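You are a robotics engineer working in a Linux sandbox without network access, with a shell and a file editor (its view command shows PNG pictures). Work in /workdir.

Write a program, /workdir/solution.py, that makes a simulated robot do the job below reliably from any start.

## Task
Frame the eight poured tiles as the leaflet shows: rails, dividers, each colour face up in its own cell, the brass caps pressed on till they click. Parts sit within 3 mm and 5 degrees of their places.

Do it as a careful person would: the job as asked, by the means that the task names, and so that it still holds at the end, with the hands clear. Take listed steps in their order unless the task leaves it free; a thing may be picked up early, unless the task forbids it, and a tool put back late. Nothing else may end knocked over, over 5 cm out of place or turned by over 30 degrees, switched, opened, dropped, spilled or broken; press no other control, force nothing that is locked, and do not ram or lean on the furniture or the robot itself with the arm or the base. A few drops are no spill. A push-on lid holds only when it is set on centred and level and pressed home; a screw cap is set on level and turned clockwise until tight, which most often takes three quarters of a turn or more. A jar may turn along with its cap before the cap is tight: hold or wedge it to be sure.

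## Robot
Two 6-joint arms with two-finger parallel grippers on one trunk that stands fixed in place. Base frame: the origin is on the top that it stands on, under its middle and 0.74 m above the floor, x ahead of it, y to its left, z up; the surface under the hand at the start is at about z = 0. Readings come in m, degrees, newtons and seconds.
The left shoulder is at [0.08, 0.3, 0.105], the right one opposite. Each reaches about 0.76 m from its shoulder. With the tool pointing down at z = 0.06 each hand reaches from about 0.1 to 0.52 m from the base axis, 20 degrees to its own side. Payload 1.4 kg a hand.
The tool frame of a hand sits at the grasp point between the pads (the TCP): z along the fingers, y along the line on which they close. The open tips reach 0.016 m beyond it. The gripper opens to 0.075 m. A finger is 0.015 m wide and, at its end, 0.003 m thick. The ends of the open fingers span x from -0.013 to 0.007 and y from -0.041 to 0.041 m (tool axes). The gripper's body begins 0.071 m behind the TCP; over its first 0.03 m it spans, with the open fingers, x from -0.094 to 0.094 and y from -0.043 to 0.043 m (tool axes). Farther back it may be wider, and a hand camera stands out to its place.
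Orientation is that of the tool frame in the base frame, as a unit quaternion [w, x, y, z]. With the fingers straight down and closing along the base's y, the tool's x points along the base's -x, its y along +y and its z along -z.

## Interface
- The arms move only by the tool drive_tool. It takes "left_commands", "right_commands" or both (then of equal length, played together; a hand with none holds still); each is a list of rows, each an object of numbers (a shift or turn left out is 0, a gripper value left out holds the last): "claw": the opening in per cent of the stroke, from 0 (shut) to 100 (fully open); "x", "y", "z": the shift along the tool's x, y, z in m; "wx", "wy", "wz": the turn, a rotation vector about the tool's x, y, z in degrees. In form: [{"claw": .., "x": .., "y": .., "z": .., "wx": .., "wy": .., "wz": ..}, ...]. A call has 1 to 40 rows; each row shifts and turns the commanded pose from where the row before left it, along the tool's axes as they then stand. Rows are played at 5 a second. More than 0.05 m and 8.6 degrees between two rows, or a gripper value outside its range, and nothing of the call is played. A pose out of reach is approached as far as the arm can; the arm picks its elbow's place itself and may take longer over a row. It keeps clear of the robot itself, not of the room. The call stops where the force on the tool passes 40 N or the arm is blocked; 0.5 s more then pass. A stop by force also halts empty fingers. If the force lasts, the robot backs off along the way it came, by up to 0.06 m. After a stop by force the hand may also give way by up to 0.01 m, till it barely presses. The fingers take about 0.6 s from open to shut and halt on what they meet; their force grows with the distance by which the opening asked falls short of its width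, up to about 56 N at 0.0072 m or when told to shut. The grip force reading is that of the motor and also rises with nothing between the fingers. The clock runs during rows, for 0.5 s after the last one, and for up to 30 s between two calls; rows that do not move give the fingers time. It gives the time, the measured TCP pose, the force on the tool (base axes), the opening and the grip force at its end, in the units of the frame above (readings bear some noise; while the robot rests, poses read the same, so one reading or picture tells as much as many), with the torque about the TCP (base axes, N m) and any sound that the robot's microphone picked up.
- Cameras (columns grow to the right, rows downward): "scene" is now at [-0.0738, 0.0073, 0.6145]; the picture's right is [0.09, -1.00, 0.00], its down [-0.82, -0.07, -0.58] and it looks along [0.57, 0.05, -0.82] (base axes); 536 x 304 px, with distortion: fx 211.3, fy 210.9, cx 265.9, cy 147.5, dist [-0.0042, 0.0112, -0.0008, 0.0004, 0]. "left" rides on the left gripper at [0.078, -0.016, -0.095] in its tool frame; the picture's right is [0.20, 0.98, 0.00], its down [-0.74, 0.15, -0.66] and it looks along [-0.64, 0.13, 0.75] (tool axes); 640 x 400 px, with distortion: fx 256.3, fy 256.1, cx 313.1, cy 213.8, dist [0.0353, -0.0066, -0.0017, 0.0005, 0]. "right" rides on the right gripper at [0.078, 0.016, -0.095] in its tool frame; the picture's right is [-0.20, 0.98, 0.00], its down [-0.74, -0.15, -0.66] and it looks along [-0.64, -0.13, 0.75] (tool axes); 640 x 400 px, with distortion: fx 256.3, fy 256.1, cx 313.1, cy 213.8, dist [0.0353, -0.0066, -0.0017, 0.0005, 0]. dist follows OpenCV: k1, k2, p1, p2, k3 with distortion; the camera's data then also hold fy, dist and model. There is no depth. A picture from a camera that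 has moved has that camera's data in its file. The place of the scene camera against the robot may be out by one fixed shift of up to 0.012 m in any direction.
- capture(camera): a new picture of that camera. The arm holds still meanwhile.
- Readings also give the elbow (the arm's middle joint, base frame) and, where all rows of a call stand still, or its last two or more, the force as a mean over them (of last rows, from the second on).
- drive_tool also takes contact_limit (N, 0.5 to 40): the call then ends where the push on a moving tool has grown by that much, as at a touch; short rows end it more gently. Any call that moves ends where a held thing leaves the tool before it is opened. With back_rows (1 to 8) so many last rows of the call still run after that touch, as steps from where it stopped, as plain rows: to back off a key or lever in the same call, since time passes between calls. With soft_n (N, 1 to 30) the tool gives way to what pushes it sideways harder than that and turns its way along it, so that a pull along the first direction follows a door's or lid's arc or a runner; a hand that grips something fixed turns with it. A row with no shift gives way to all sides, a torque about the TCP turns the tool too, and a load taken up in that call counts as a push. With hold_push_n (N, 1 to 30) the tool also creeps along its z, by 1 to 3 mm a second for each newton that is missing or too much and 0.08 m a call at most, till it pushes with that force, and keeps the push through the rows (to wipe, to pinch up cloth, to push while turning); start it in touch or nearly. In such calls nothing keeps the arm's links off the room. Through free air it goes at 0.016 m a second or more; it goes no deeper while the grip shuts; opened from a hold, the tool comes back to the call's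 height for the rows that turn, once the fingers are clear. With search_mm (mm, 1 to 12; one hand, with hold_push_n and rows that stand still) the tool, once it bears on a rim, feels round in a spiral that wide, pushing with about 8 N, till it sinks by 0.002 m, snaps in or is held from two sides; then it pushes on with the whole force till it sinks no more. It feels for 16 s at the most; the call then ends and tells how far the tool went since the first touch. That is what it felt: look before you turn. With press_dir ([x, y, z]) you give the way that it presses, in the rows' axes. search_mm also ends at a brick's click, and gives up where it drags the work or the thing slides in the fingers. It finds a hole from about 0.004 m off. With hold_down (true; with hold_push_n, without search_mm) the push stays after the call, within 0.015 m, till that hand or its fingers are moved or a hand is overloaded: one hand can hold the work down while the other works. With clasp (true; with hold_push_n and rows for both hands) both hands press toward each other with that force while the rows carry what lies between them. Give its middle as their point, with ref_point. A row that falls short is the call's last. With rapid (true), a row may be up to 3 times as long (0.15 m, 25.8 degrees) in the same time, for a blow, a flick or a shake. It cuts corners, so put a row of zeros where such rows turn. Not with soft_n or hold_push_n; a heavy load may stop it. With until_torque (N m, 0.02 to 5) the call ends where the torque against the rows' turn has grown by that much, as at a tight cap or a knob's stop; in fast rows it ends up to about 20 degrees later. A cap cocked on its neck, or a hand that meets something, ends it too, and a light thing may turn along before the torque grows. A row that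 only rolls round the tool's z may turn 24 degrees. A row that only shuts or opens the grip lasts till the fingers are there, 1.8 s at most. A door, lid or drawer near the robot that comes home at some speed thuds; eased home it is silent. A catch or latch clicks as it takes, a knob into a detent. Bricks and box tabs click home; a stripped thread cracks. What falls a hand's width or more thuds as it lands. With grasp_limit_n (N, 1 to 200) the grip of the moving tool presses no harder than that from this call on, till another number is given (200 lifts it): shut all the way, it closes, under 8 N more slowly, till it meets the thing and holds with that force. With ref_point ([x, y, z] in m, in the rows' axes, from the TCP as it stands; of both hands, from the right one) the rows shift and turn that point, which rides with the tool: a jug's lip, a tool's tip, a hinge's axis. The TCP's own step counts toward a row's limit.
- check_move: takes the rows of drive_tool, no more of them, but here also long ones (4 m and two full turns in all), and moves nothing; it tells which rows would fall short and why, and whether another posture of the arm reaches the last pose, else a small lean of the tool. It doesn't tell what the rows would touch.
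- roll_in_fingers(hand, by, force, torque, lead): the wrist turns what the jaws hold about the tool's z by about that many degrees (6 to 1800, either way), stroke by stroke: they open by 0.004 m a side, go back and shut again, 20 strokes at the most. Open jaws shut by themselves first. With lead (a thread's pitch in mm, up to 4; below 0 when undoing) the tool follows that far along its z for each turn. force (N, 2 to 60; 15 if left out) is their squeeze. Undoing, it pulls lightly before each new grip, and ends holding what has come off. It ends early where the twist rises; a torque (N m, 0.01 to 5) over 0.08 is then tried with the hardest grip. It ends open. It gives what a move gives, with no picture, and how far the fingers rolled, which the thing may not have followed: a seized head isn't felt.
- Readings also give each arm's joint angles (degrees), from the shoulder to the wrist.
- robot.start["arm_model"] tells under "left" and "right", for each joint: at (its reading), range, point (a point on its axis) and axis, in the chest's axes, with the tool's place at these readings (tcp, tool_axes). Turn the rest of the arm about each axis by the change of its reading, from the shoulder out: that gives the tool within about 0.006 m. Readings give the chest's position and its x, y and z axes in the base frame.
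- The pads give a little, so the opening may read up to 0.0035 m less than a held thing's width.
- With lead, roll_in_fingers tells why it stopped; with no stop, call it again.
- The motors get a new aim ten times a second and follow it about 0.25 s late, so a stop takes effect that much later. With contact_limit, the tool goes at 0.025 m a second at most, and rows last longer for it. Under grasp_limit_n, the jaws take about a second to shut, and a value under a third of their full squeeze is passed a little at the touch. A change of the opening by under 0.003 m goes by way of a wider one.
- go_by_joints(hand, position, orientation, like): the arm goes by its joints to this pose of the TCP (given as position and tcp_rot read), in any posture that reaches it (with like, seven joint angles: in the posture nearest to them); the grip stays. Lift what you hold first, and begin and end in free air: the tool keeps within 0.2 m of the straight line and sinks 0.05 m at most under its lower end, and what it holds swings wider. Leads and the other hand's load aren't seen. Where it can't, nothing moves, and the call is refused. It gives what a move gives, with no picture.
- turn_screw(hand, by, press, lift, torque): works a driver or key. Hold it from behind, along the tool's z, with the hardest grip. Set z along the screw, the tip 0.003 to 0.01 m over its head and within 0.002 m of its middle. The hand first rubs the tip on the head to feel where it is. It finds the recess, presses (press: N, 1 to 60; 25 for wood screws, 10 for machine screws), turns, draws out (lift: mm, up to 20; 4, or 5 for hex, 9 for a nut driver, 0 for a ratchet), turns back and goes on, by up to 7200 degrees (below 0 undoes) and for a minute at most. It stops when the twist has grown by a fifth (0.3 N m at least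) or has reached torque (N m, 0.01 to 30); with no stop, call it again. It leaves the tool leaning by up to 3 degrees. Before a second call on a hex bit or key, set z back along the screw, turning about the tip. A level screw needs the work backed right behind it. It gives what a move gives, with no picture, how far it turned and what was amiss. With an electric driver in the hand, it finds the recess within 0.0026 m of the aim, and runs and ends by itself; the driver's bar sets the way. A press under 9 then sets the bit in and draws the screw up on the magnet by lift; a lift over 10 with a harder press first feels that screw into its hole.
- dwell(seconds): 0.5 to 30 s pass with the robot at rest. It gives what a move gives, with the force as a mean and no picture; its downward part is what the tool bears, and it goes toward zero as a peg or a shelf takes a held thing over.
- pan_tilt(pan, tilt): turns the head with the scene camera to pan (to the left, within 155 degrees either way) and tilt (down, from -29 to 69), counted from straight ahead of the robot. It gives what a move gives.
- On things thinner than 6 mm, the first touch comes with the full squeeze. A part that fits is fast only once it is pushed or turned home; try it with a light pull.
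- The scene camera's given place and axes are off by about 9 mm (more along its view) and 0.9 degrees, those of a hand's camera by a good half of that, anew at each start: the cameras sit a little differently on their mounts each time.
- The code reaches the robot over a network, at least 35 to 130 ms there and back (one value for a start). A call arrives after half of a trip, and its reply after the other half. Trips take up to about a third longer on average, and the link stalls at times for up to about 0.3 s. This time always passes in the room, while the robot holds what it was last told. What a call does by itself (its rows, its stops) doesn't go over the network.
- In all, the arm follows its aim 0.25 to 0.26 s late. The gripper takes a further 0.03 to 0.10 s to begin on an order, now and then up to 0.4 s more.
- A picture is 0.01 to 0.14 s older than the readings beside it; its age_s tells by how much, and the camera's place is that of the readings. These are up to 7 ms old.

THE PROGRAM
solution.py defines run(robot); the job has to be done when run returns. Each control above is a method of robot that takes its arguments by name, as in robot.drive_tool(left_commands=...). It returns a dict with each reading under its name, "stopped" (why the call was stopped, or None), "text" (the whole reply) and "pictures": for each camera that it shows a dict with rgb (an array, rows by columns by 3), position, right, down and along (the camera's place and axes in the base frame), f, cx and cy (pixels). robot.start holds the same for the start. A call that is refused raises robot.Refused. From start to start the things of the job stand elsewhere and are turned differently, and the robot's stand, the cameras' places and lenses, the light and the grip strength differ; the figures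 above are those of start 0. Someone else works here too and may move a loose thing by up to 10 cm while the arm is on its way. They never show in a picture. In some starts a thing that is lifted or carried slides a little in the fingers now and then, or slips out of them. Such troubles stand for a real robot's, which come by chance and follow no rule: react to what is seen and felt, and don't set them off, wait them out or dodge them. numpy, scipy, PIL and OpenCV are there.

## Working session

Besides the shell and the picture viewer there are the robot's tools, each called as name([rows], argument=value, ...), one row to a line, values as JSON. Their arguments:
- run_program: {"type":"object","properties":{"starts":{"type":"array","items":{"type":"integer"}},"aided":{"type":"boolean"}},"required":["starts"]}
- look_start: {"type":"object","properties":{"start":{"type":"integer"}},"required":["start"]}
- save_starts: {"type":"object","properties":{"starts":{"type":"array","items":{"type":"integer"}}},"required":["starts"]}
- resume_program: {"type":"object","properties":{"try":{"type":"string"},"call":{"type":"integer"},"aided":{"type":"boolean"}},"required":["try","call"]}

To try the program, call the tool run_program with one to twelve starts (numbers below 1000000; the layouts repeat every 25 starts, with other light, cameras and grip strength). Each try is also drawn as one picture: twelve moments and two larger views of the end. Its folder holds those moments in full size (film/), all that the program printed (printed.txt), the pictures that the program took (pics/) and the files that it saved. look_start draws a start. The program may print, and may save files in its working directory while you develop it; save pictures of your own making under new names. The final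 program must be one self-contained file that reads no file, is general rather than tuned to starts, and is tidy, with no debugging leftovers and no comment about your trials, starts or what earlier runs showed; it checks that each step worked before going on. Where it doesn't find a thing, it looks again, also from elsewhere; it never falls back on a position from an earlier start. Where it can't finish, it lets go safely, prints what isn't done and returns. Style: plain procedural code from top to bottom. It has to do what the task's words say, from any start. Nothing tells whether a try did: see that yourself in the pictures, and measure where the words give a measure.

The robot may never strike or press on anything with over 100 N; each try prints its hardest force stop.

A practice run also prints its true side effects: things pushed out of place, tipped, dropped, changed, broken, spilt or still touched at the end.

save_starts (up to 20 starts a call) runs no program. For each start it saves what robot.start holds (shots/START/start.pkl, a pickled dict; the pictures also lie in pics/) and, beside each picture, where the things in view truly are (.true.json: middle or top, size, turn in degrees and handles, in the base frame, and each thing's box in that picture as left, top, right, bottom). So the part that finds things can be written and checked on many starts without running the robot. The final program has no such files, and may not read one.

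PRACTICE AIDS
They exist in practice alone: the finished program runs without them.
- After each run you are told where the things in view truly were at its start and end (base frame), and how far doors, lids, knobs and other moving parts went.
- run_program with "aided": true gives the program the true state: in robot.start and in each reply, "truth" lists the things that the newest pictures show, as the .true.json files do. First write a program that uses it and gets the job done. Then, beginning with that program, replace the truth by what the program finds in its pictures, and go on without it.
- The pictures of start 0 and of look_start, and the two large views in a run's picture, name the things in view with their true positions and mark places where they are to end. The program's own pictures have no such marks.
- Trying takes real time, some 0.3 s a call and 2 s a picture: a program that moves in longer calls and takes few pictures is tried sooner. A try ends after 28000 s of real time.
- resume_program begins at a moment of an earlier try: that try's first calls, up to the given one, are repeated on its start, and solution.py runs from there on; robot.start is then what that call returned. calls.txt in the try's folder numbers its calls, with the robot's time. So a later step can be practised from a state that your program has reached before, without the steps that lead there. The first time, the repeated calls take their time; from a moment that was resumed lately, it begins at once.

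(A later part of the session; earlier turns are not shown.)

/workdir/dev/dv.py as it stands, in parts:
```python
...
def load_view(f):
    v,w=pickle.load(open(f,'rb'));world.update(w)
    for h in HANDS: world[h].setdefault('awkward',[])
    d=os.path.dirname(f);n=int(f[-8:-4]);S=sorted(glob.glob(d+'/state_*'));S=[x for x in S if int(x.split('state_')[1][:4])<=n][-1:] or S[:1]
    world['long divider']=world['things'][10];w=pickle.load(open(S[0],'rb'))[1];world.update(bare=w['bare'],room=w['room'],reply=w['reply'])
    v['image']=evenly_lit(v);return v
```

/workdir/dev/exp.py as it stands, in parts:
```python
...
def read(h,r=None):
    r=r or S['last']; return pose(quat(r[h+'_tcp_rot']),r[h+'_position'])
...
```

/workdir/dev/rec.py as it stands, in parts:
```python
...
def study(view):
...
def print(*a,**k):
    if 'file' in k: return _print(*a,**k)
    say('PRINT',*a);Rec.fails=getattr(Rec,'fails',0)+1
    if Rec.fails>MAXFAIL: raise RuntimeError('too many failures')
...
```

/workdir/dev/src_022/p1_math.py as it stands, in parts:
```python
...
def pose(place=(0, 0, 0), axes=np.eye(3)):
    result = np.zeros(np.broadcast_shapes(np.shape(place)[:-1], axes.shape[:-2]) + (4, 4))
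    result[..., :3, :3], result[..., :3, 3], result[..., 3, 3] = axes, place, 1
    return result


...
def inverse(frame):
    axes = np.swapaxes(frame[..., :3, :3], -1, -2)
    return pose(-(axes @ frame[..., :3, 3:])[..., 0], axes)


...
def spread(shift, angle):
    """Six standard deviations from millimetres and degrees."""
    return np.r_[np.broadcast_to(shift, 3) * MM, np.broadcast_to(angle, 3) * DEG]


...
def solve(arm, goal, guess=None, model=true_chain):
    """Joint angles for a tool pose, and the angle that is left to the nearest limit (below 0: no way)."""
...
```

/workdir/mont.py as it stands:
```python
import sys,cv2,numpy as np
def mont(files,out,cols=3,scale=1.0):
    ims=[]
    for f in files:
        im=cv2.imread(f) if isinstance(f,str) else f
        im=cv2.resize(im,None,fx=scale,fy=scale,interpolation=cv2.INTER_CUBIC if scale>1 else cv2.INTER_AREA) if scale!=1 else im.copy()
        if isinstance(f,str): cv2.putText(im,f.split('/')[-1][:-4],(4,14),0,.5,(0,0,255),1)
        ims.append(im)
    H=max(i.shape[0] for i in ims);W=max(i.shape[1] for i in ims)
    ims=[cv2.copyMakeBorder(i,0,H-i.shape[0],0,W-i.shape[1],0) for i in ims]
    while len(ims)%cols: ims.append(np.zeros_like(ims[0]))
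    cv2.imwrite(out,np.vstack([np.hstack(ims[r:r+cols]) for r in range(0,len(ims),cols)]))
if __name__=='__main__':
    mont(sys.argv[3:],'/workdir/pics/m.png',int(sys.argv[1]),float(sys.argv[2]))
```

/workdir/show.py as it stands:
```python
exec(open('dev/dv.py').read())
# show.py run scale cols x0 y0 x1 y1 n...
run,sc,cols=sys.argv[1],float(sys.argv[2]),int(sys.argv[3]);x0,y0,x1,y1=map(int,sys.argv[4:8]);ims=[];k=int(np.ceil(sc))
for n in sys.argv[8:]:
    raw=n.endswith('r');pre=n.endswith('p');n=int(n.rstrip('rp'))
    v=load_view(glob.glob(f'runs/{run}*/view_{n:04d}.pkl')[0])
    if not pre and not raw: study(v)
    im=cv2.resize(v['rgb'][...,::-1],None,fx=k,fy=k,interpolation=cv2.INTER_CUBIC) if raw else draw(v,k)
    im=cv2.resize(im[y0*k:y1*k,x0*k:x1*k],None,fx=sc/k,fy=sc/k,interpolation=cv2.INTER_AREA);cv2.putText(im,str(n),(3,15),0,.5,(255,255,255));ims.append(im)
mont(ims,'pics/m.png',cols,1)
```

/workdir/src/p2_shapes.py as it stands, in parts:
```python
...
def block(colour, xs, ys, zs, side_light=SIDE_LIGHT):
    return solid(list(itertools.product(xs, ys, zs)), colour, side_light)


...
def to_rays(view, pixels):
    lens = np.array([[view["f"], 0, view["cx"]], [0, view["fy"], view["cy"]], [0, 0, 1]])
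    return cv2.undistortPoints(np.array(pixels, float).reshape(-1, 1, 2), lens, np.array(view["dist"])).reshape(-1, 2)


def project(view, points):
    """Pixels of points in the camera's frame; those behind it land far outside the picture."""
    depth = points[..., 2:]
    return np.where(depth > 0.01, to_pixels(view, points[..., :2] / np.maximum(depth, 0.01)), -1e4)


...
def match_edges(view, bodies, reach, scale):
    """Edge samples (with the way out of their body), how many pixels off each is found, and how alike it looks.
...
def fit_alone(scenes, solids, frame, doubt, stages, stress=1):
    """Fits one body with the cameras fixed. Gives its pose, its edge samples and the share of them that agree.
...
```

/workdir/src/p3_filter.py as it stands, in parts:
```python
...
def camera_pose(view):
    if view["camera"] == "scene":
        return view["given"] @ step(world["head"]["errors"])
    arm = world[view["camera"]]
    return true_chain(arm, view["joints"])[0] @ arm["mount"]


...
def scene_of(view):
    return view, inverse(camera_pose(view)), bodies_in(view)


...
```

View /workdir/pics/m2.png

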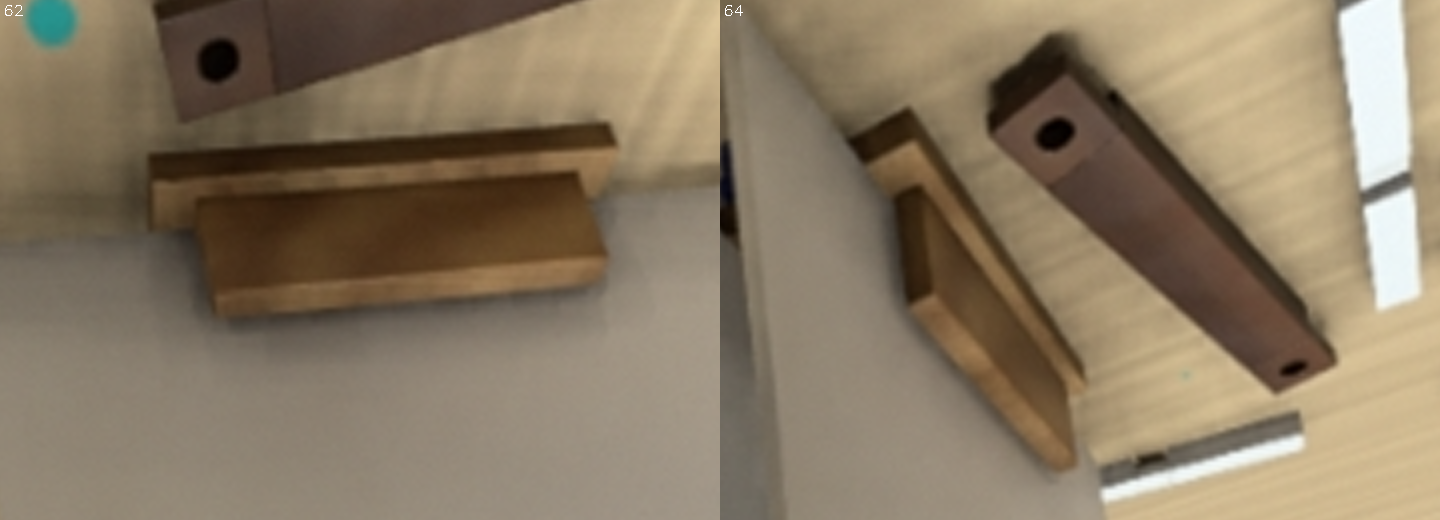

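View /workdir/pics/m.png

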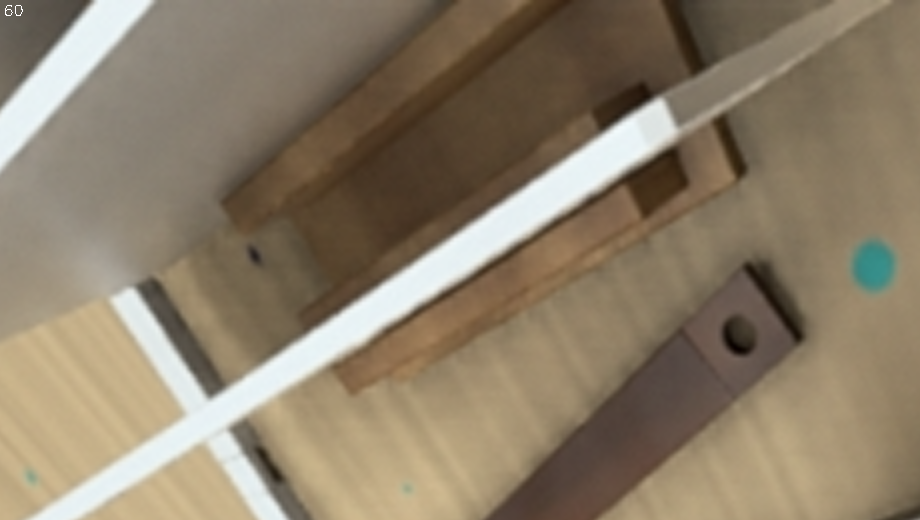

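```bash
cd /workdir; export OPENBLAS_NUM_THREADS=1; cat > t.py <<'E'
exec(open('dev/dv.py').read())
R=[block("peg",(-60,60),(-78,78),(-69,-61))]
for y in (-60,-20,20,60):
    R+=[block("white",(-105,105),(y-2,y+2),(-61,69),np.array([.65,.62,.58])),block("peg",(-50,50),(y-10,y+10),(-61,-31))]
ims=[]
for d in sorted(glob.glob('runs/02[2-6]*')):
    fs=[f for f in sorted(glob.glob(d+'/view_*'))[:3]]
    for f in fs[::-1]:
        v=load_view(f)
        if v['camera']=='scene': break
    study(v)
    P0=world['nest']['pose']@pose((.025,-.485,.069-.0057))
    F,n,s=fit_alone([scene_of(v)],R,P0,np.diag(spread((15,15,1),(.2,.2,3))**2),((8,1),(5,1),(3,1),(3,1)))
    print(d,np.round(world['nest']['pose'][:2,3]*1000),np.round(gap(np.eye(4),inverse(P0)@F)/spread(1,1),1)[[0,1,5]],n,round(s,2))
    im=cv2.resize(v['rgb'][...,::-1],None,fx=3,fy=3,interpolation=cv2.INTER_CUBIC);fr=inverse(camera_pose(v))@F
    S,off,q=match_edges(v,[(R,fr,True)],3,1)
    for u,g in zip(project(v,S[:,:3]),(q>.45)&(np.abs(off)<1.2)): cv2.circle(im,tuple(np.round(((u+.5)*3-.5)*8).astype(int)),8,(0,200,0) if g else (255,0,255),-1,cv2.LINE_AA,3)
    c=(project(v,fr[:3,3])*3).astype(int);im=cv2.copyMakeBorder(im,200,200,200,200,0);ims.append(im[c[1]+40:c[1]+360,c[0]+40:c[0]+360])
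mont(ims[-20:],'pics/m.png',5,1)
E
python3 t.py
```

```text
runs/022_start103 [368.  31.] [2.7 2.1 0.4] 239 0.8
runs/022_start105 [370. -61.] [3.7 0.8 0.2] 292 0.81
runs/022_start107 [366.  68.] [ 5.  -1.9  0.2] 266 0.82
runs/022_start108 [365.  28.] [ 4.4 -0.9  0.4] 257 0.73
runs/022_start109 [364.  29.] [1.9 3.1 0.1] 259 0.8
runs/022_start110 [369. -83.] [ 3.6 -1.1 -0.1] 258 0.79
runs/023_start111 [ 355. -190.] [3.  2.7 0.4] 211 0.72
runs/023_start112 [369.  33.] [ 4.7  1.6 -0.2] 291 0.83
runs/023_start113 [ 364. -157.] [0.9 7.7 0.8] 212 0.76
runs/023_start114 [366. -62.] [3.  1.5 0.1] 303 0.78
runs/023_start117 [365.  25.] [2.4 2.9 0.4] 328 0.82
runs/023_start120 [376.  24.] [ 2.9  0.3 -0. ] 305 0.81
runs/024_start122 [365.   5.] [2.2 0.1 0.2] 312 0.77
runs/024_start123 [365.   5.] [2.2 0.2 0.2] 312 0.77
runs/024_start124 [362.  16.] [1.  3.3 0.4] 303 0.81
runs/025_start115 [ 356. -168.] [2.7 2.7 0.5] 250 0.83
runs/025_start116 [324.  30.] [3.1 2.  0.6] 313 0.77
runs/025_start143 [378. 328.] [0.3 2.7 0.2] 328 0.79
runs/025_start147 [369.  52.] [ 1.4  2.6 -0.1] 313 0.79
runs/025_start148 [366. -27.] [ 4.2  0.3 -0.3] 240 0.81
runs/025_start149 [372.  28.] [1.5 3.  0.2] 326 0.83
runs/026_start126 [357. -67.] [3.4 2.  0.3] 290 0.78
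runs/026_start136 [ 363. -184.] [3.5 1.  0.4] 240 0.79
runs/026_start137 [372.  25.] [ 3.3  1.4 -0.2] 315 0.83
runs/026_start138 [ 381. -182.] [ 3.3 -0.9 -0.5] 278 0.78
runs/026_start139 [375. -85.] [ 5.6 -1.4 -0.6] 248 0.81
runs/026_start141 [319.  12.] [ 2.3  0.5 -0. ] 325 0.78
runs/026_start142 [385.  29.] [4.1 0.4 0.1] 326 0.78
runs/026_start144 [375. 332.] [-0.1  2.4 -0. ] 381 0.76
runs/026_start145 [377.  38.] [3.2 2.3 0.4] 241 0.84
runs/026_start146 [359. -85.] [ 7.1 -3.  -0.3] 292 0.78
runs/026_start168 [366. 331.] [-0.2  1.  -0. ] 337 0.79
runs/026_start172 [361.  21.] [ 1.8 -0.9  0.3] 338 0.79
```

View /workdir/pics/m.png

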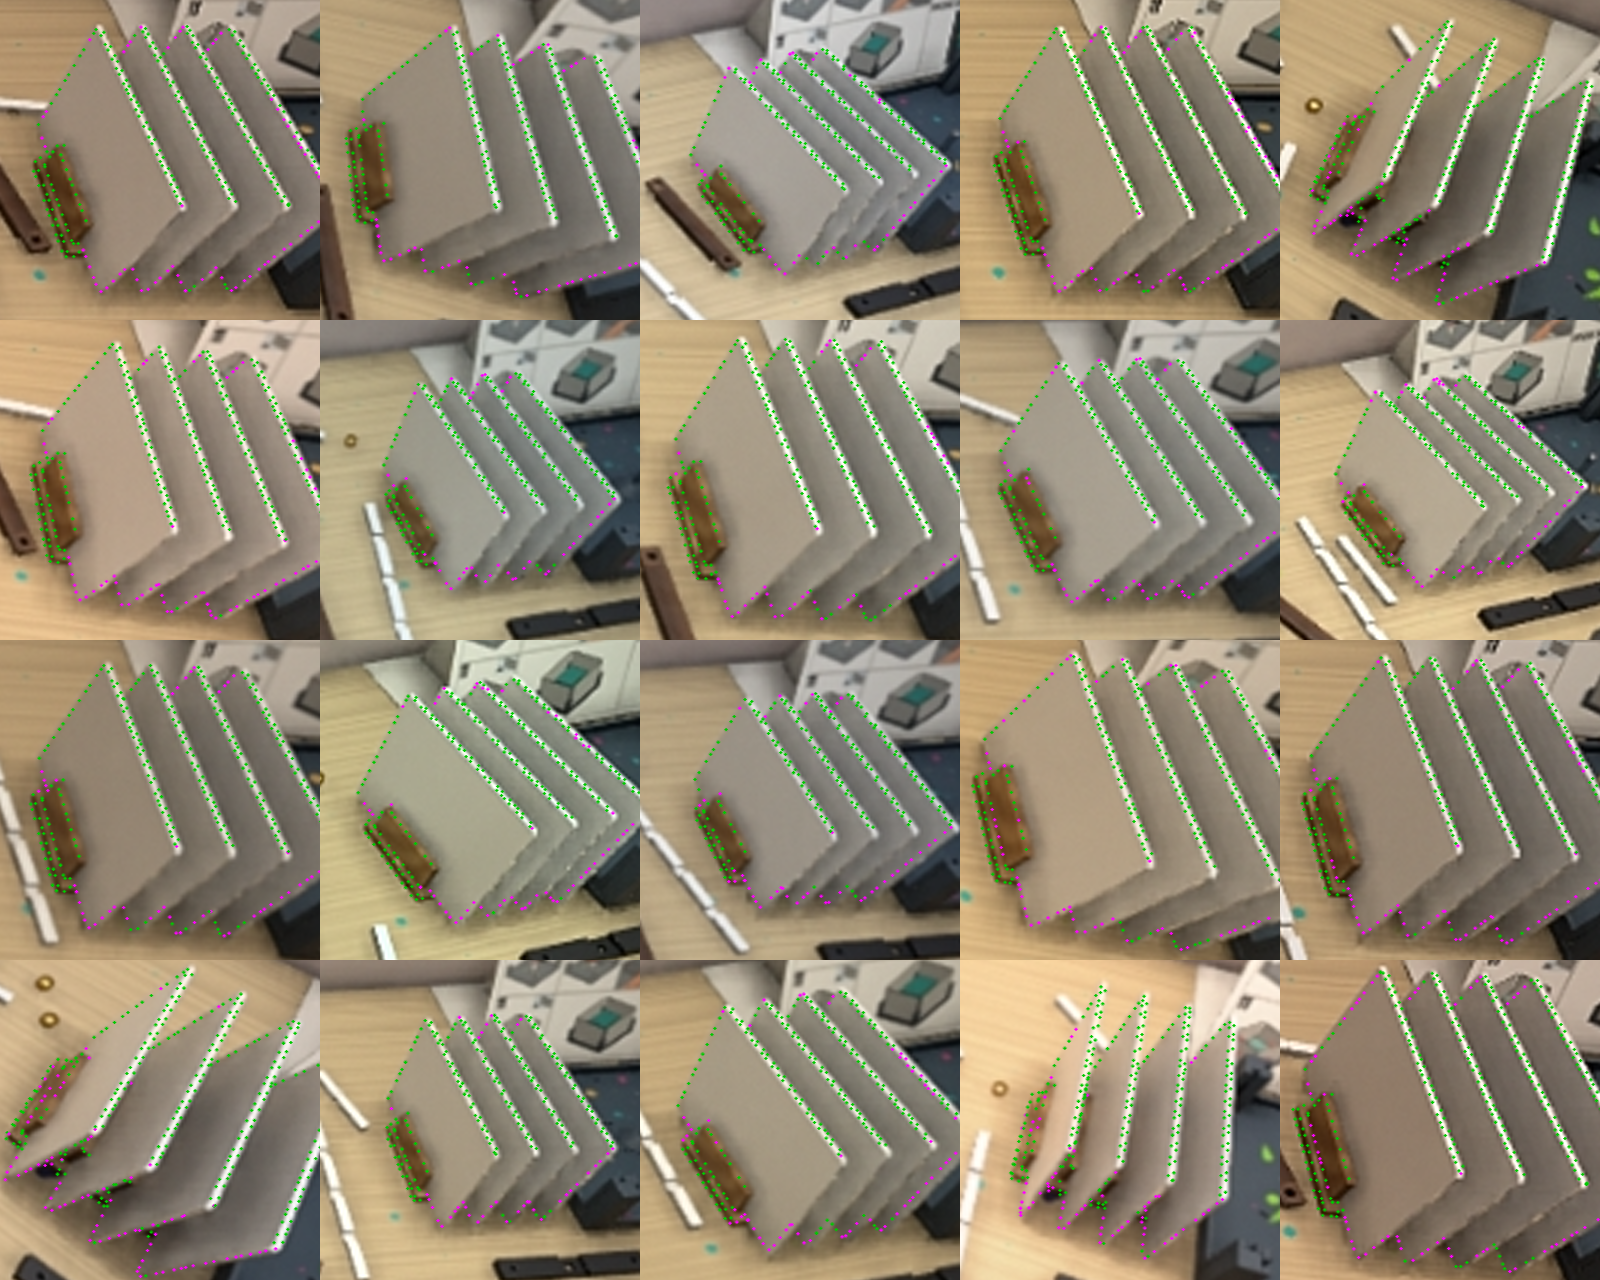

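```bash
cd /workdir; export OPENBLAS_NUM_THREADS=1; cat > t.py <<'E'
exec(open('dev/dv.py').read())
ims=[]
for r in (145,168,138,144):
    f=sorted(glob.glob(f'runs/026_start{r}/pics/*scene.png'));print(f[:4])
    for x in (f'shots/{r%25}/pics/000_scene.png',): ims.append(cv2.resize(cv2.imread(x)[:150,100:436],None,fx=2.4,fy=2.4,interpolation=cv2.INTER_CUBIC))
mont(ims,'pics/m.png',2,1)
E
python3 t.py; cp pics/m.png pics/m2.png; python3 show.py 026_start168 1 2 0 0 640 400 817r 819r 821r 831r 833r 835r
```

```text
['runs/026_start145/pics/000_scene.png', 'runs/026_start145/pics/017_scene.png', 'runs/026_start145/pics/018_scene.png']
['runs/026_start168/pics/000_scene.png', 'runs/026_start168/pics/017_scene.png', 'runs/026_start168/pics/018_scene.png', 'runs/026_start168/pics/065_scene.png']
['runs/026_start138/pics/000_scene.png', 'runs/026_start138/pics/018_scene.png', 'runs/026_start138/pics/019_scene.png', 'runs/026_start138/pics/042_scene.png']
['runs/026_start144/pics/000_scene.png', 'runs/026_start144/pics/017_scene.png', 'runs/026_start144/pics/018_scene.png']
```

View /workdir/pics/m2.png

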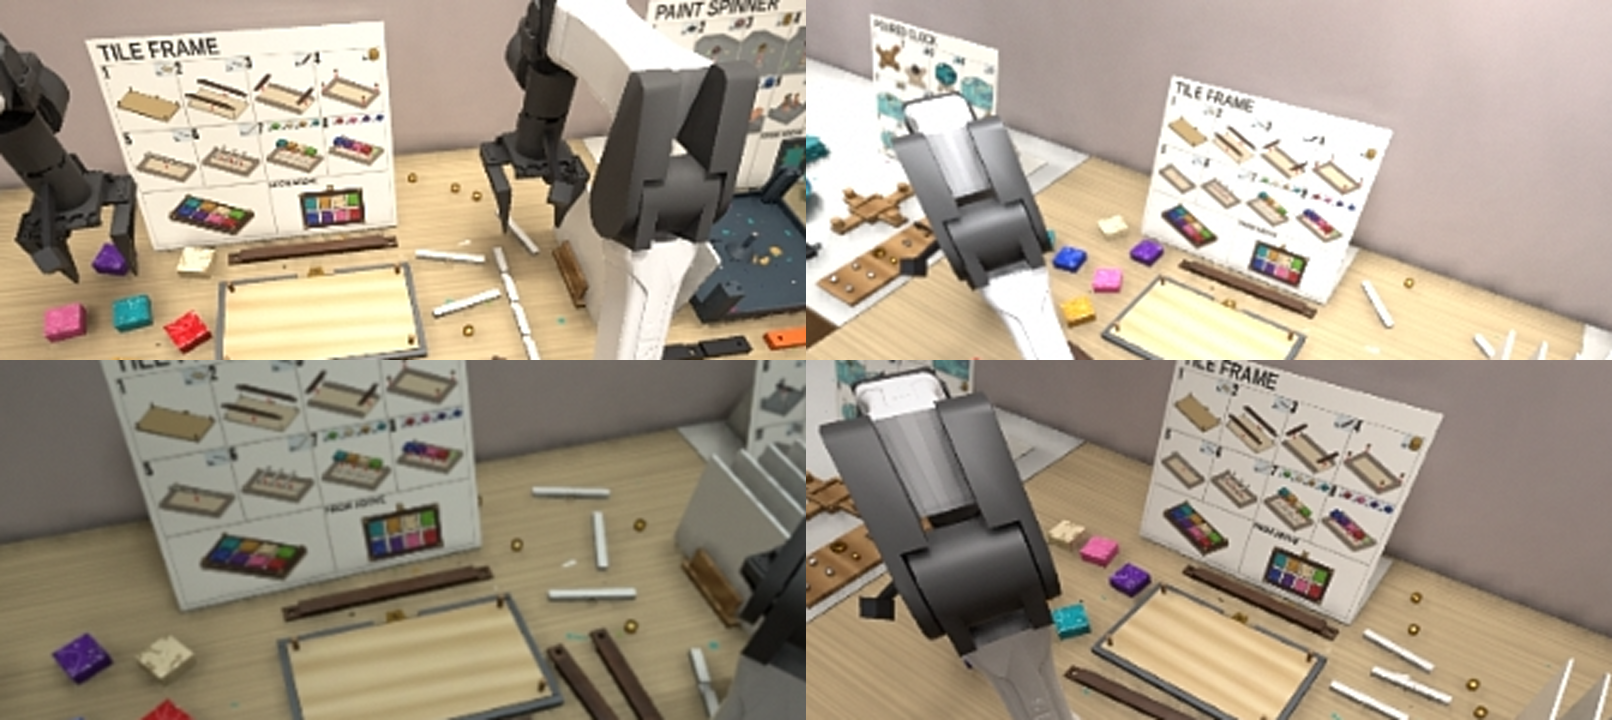

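View /workdir/pics/m.png

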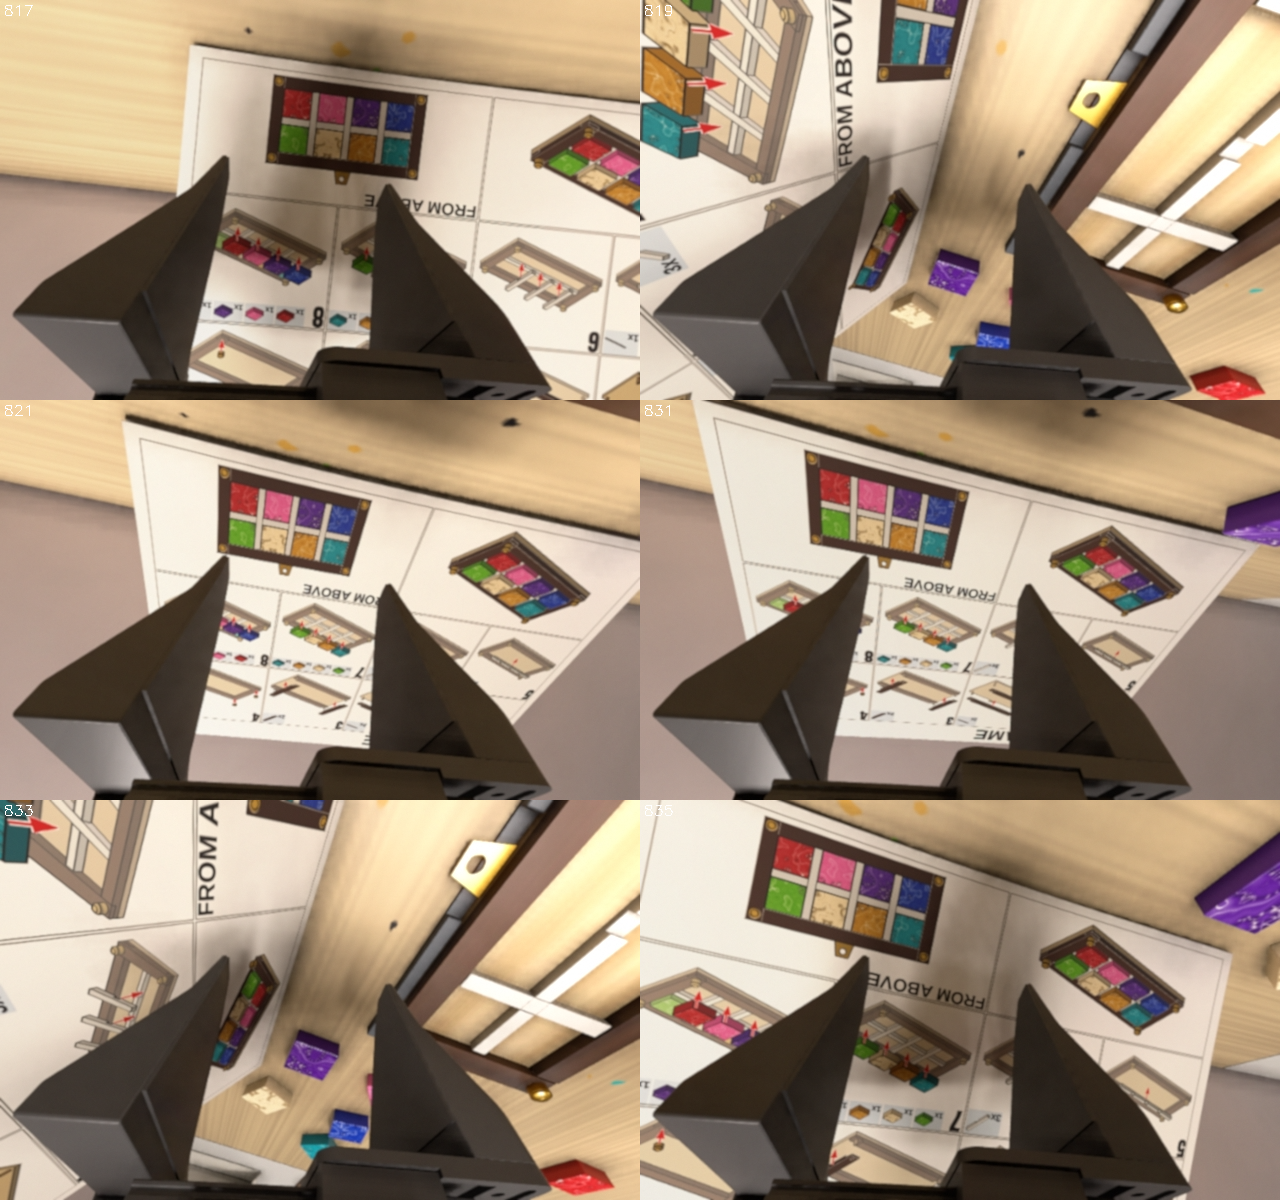

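```bash
cd /workdir; export OPENBLAS_NUM_THREADS=1; cat > t.py <<'E'
exec(open('dev/dv.py').read())
V={}
def ray(n,px):
    if n not in V:
        r,k=n if isinstance(n,tuple) else ('026_start168',n)
        v=load_view(f'runs/{r}/view_{k:04d}.pkl');study(v);V[n]=v,inverse(world['nest']['pose'])@camera_pose(v)
    v,C=V[n]
    return C[:3,3]+Z*.0057,np.c_[to_rays(v,px),np.ones(len(px))]@C[:3,:3].T
def tri(*obs):
    A=np.zeros((3,3));b=np.zeros(3);R=[]
    for n,p in obs:
        o,d=ray(n,[p]);d=d[0]/np.linalg.norm(d[0]);M=np.eye(3)-np.outer(d,d);A+=M;b+=M@o;R.append((M,o))
    P=np.linalg.solve(A,b);return np.round(P*1000),[round(float(np.linalg.norm(M@(P-o)))*1000,1) for M,o in R]
def onz(n,p,z=0):
    o,d=ray(n,[p]);return np.round((o+d[0]*(z-o[2])/d[0,2])*1000)
print('low right',tri((817,(191,43)),(821,(123,21))))
print('low left',tri((835,(592,154)),(831,(619,143)),(833,(275,269))))
for n,p in ((821,(197,334)),(831,(192,337))):
    o,d=ray(n,[p]);print('top right',np.round((o+d[0]*(-.15-o[1])/d[0,1])*1000))
A='025_start149'
print('346',onz((A,346),(211,93)),onz((A,346),(377,150)),onz((A,348),(168,78)),onz((A,348),(189,97)),onz((A,790),(205,132)))
print(tri(((A,348),(168,78)),((A,346),(211,93))))
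E
python3 t.py; python3 show.py 025_start149 2 1 100 0 500 300 346r
```

```text
low right (array([ 180., -149.,    7.]), [0.8, 0.8])
low left (array([170., 247.,  18.]), [6.3, 5.7, 5.8])
top right [ 489. -150.  346.]
top right [ 708. -150.  460.]
346 [187. 270.   0.] [384. 267.   0.] [385. 251.   0.] [388. 273.   0.] [406. 269.   0.]
(array([190., 297.,  81.]), [43.9, 43.9])
```

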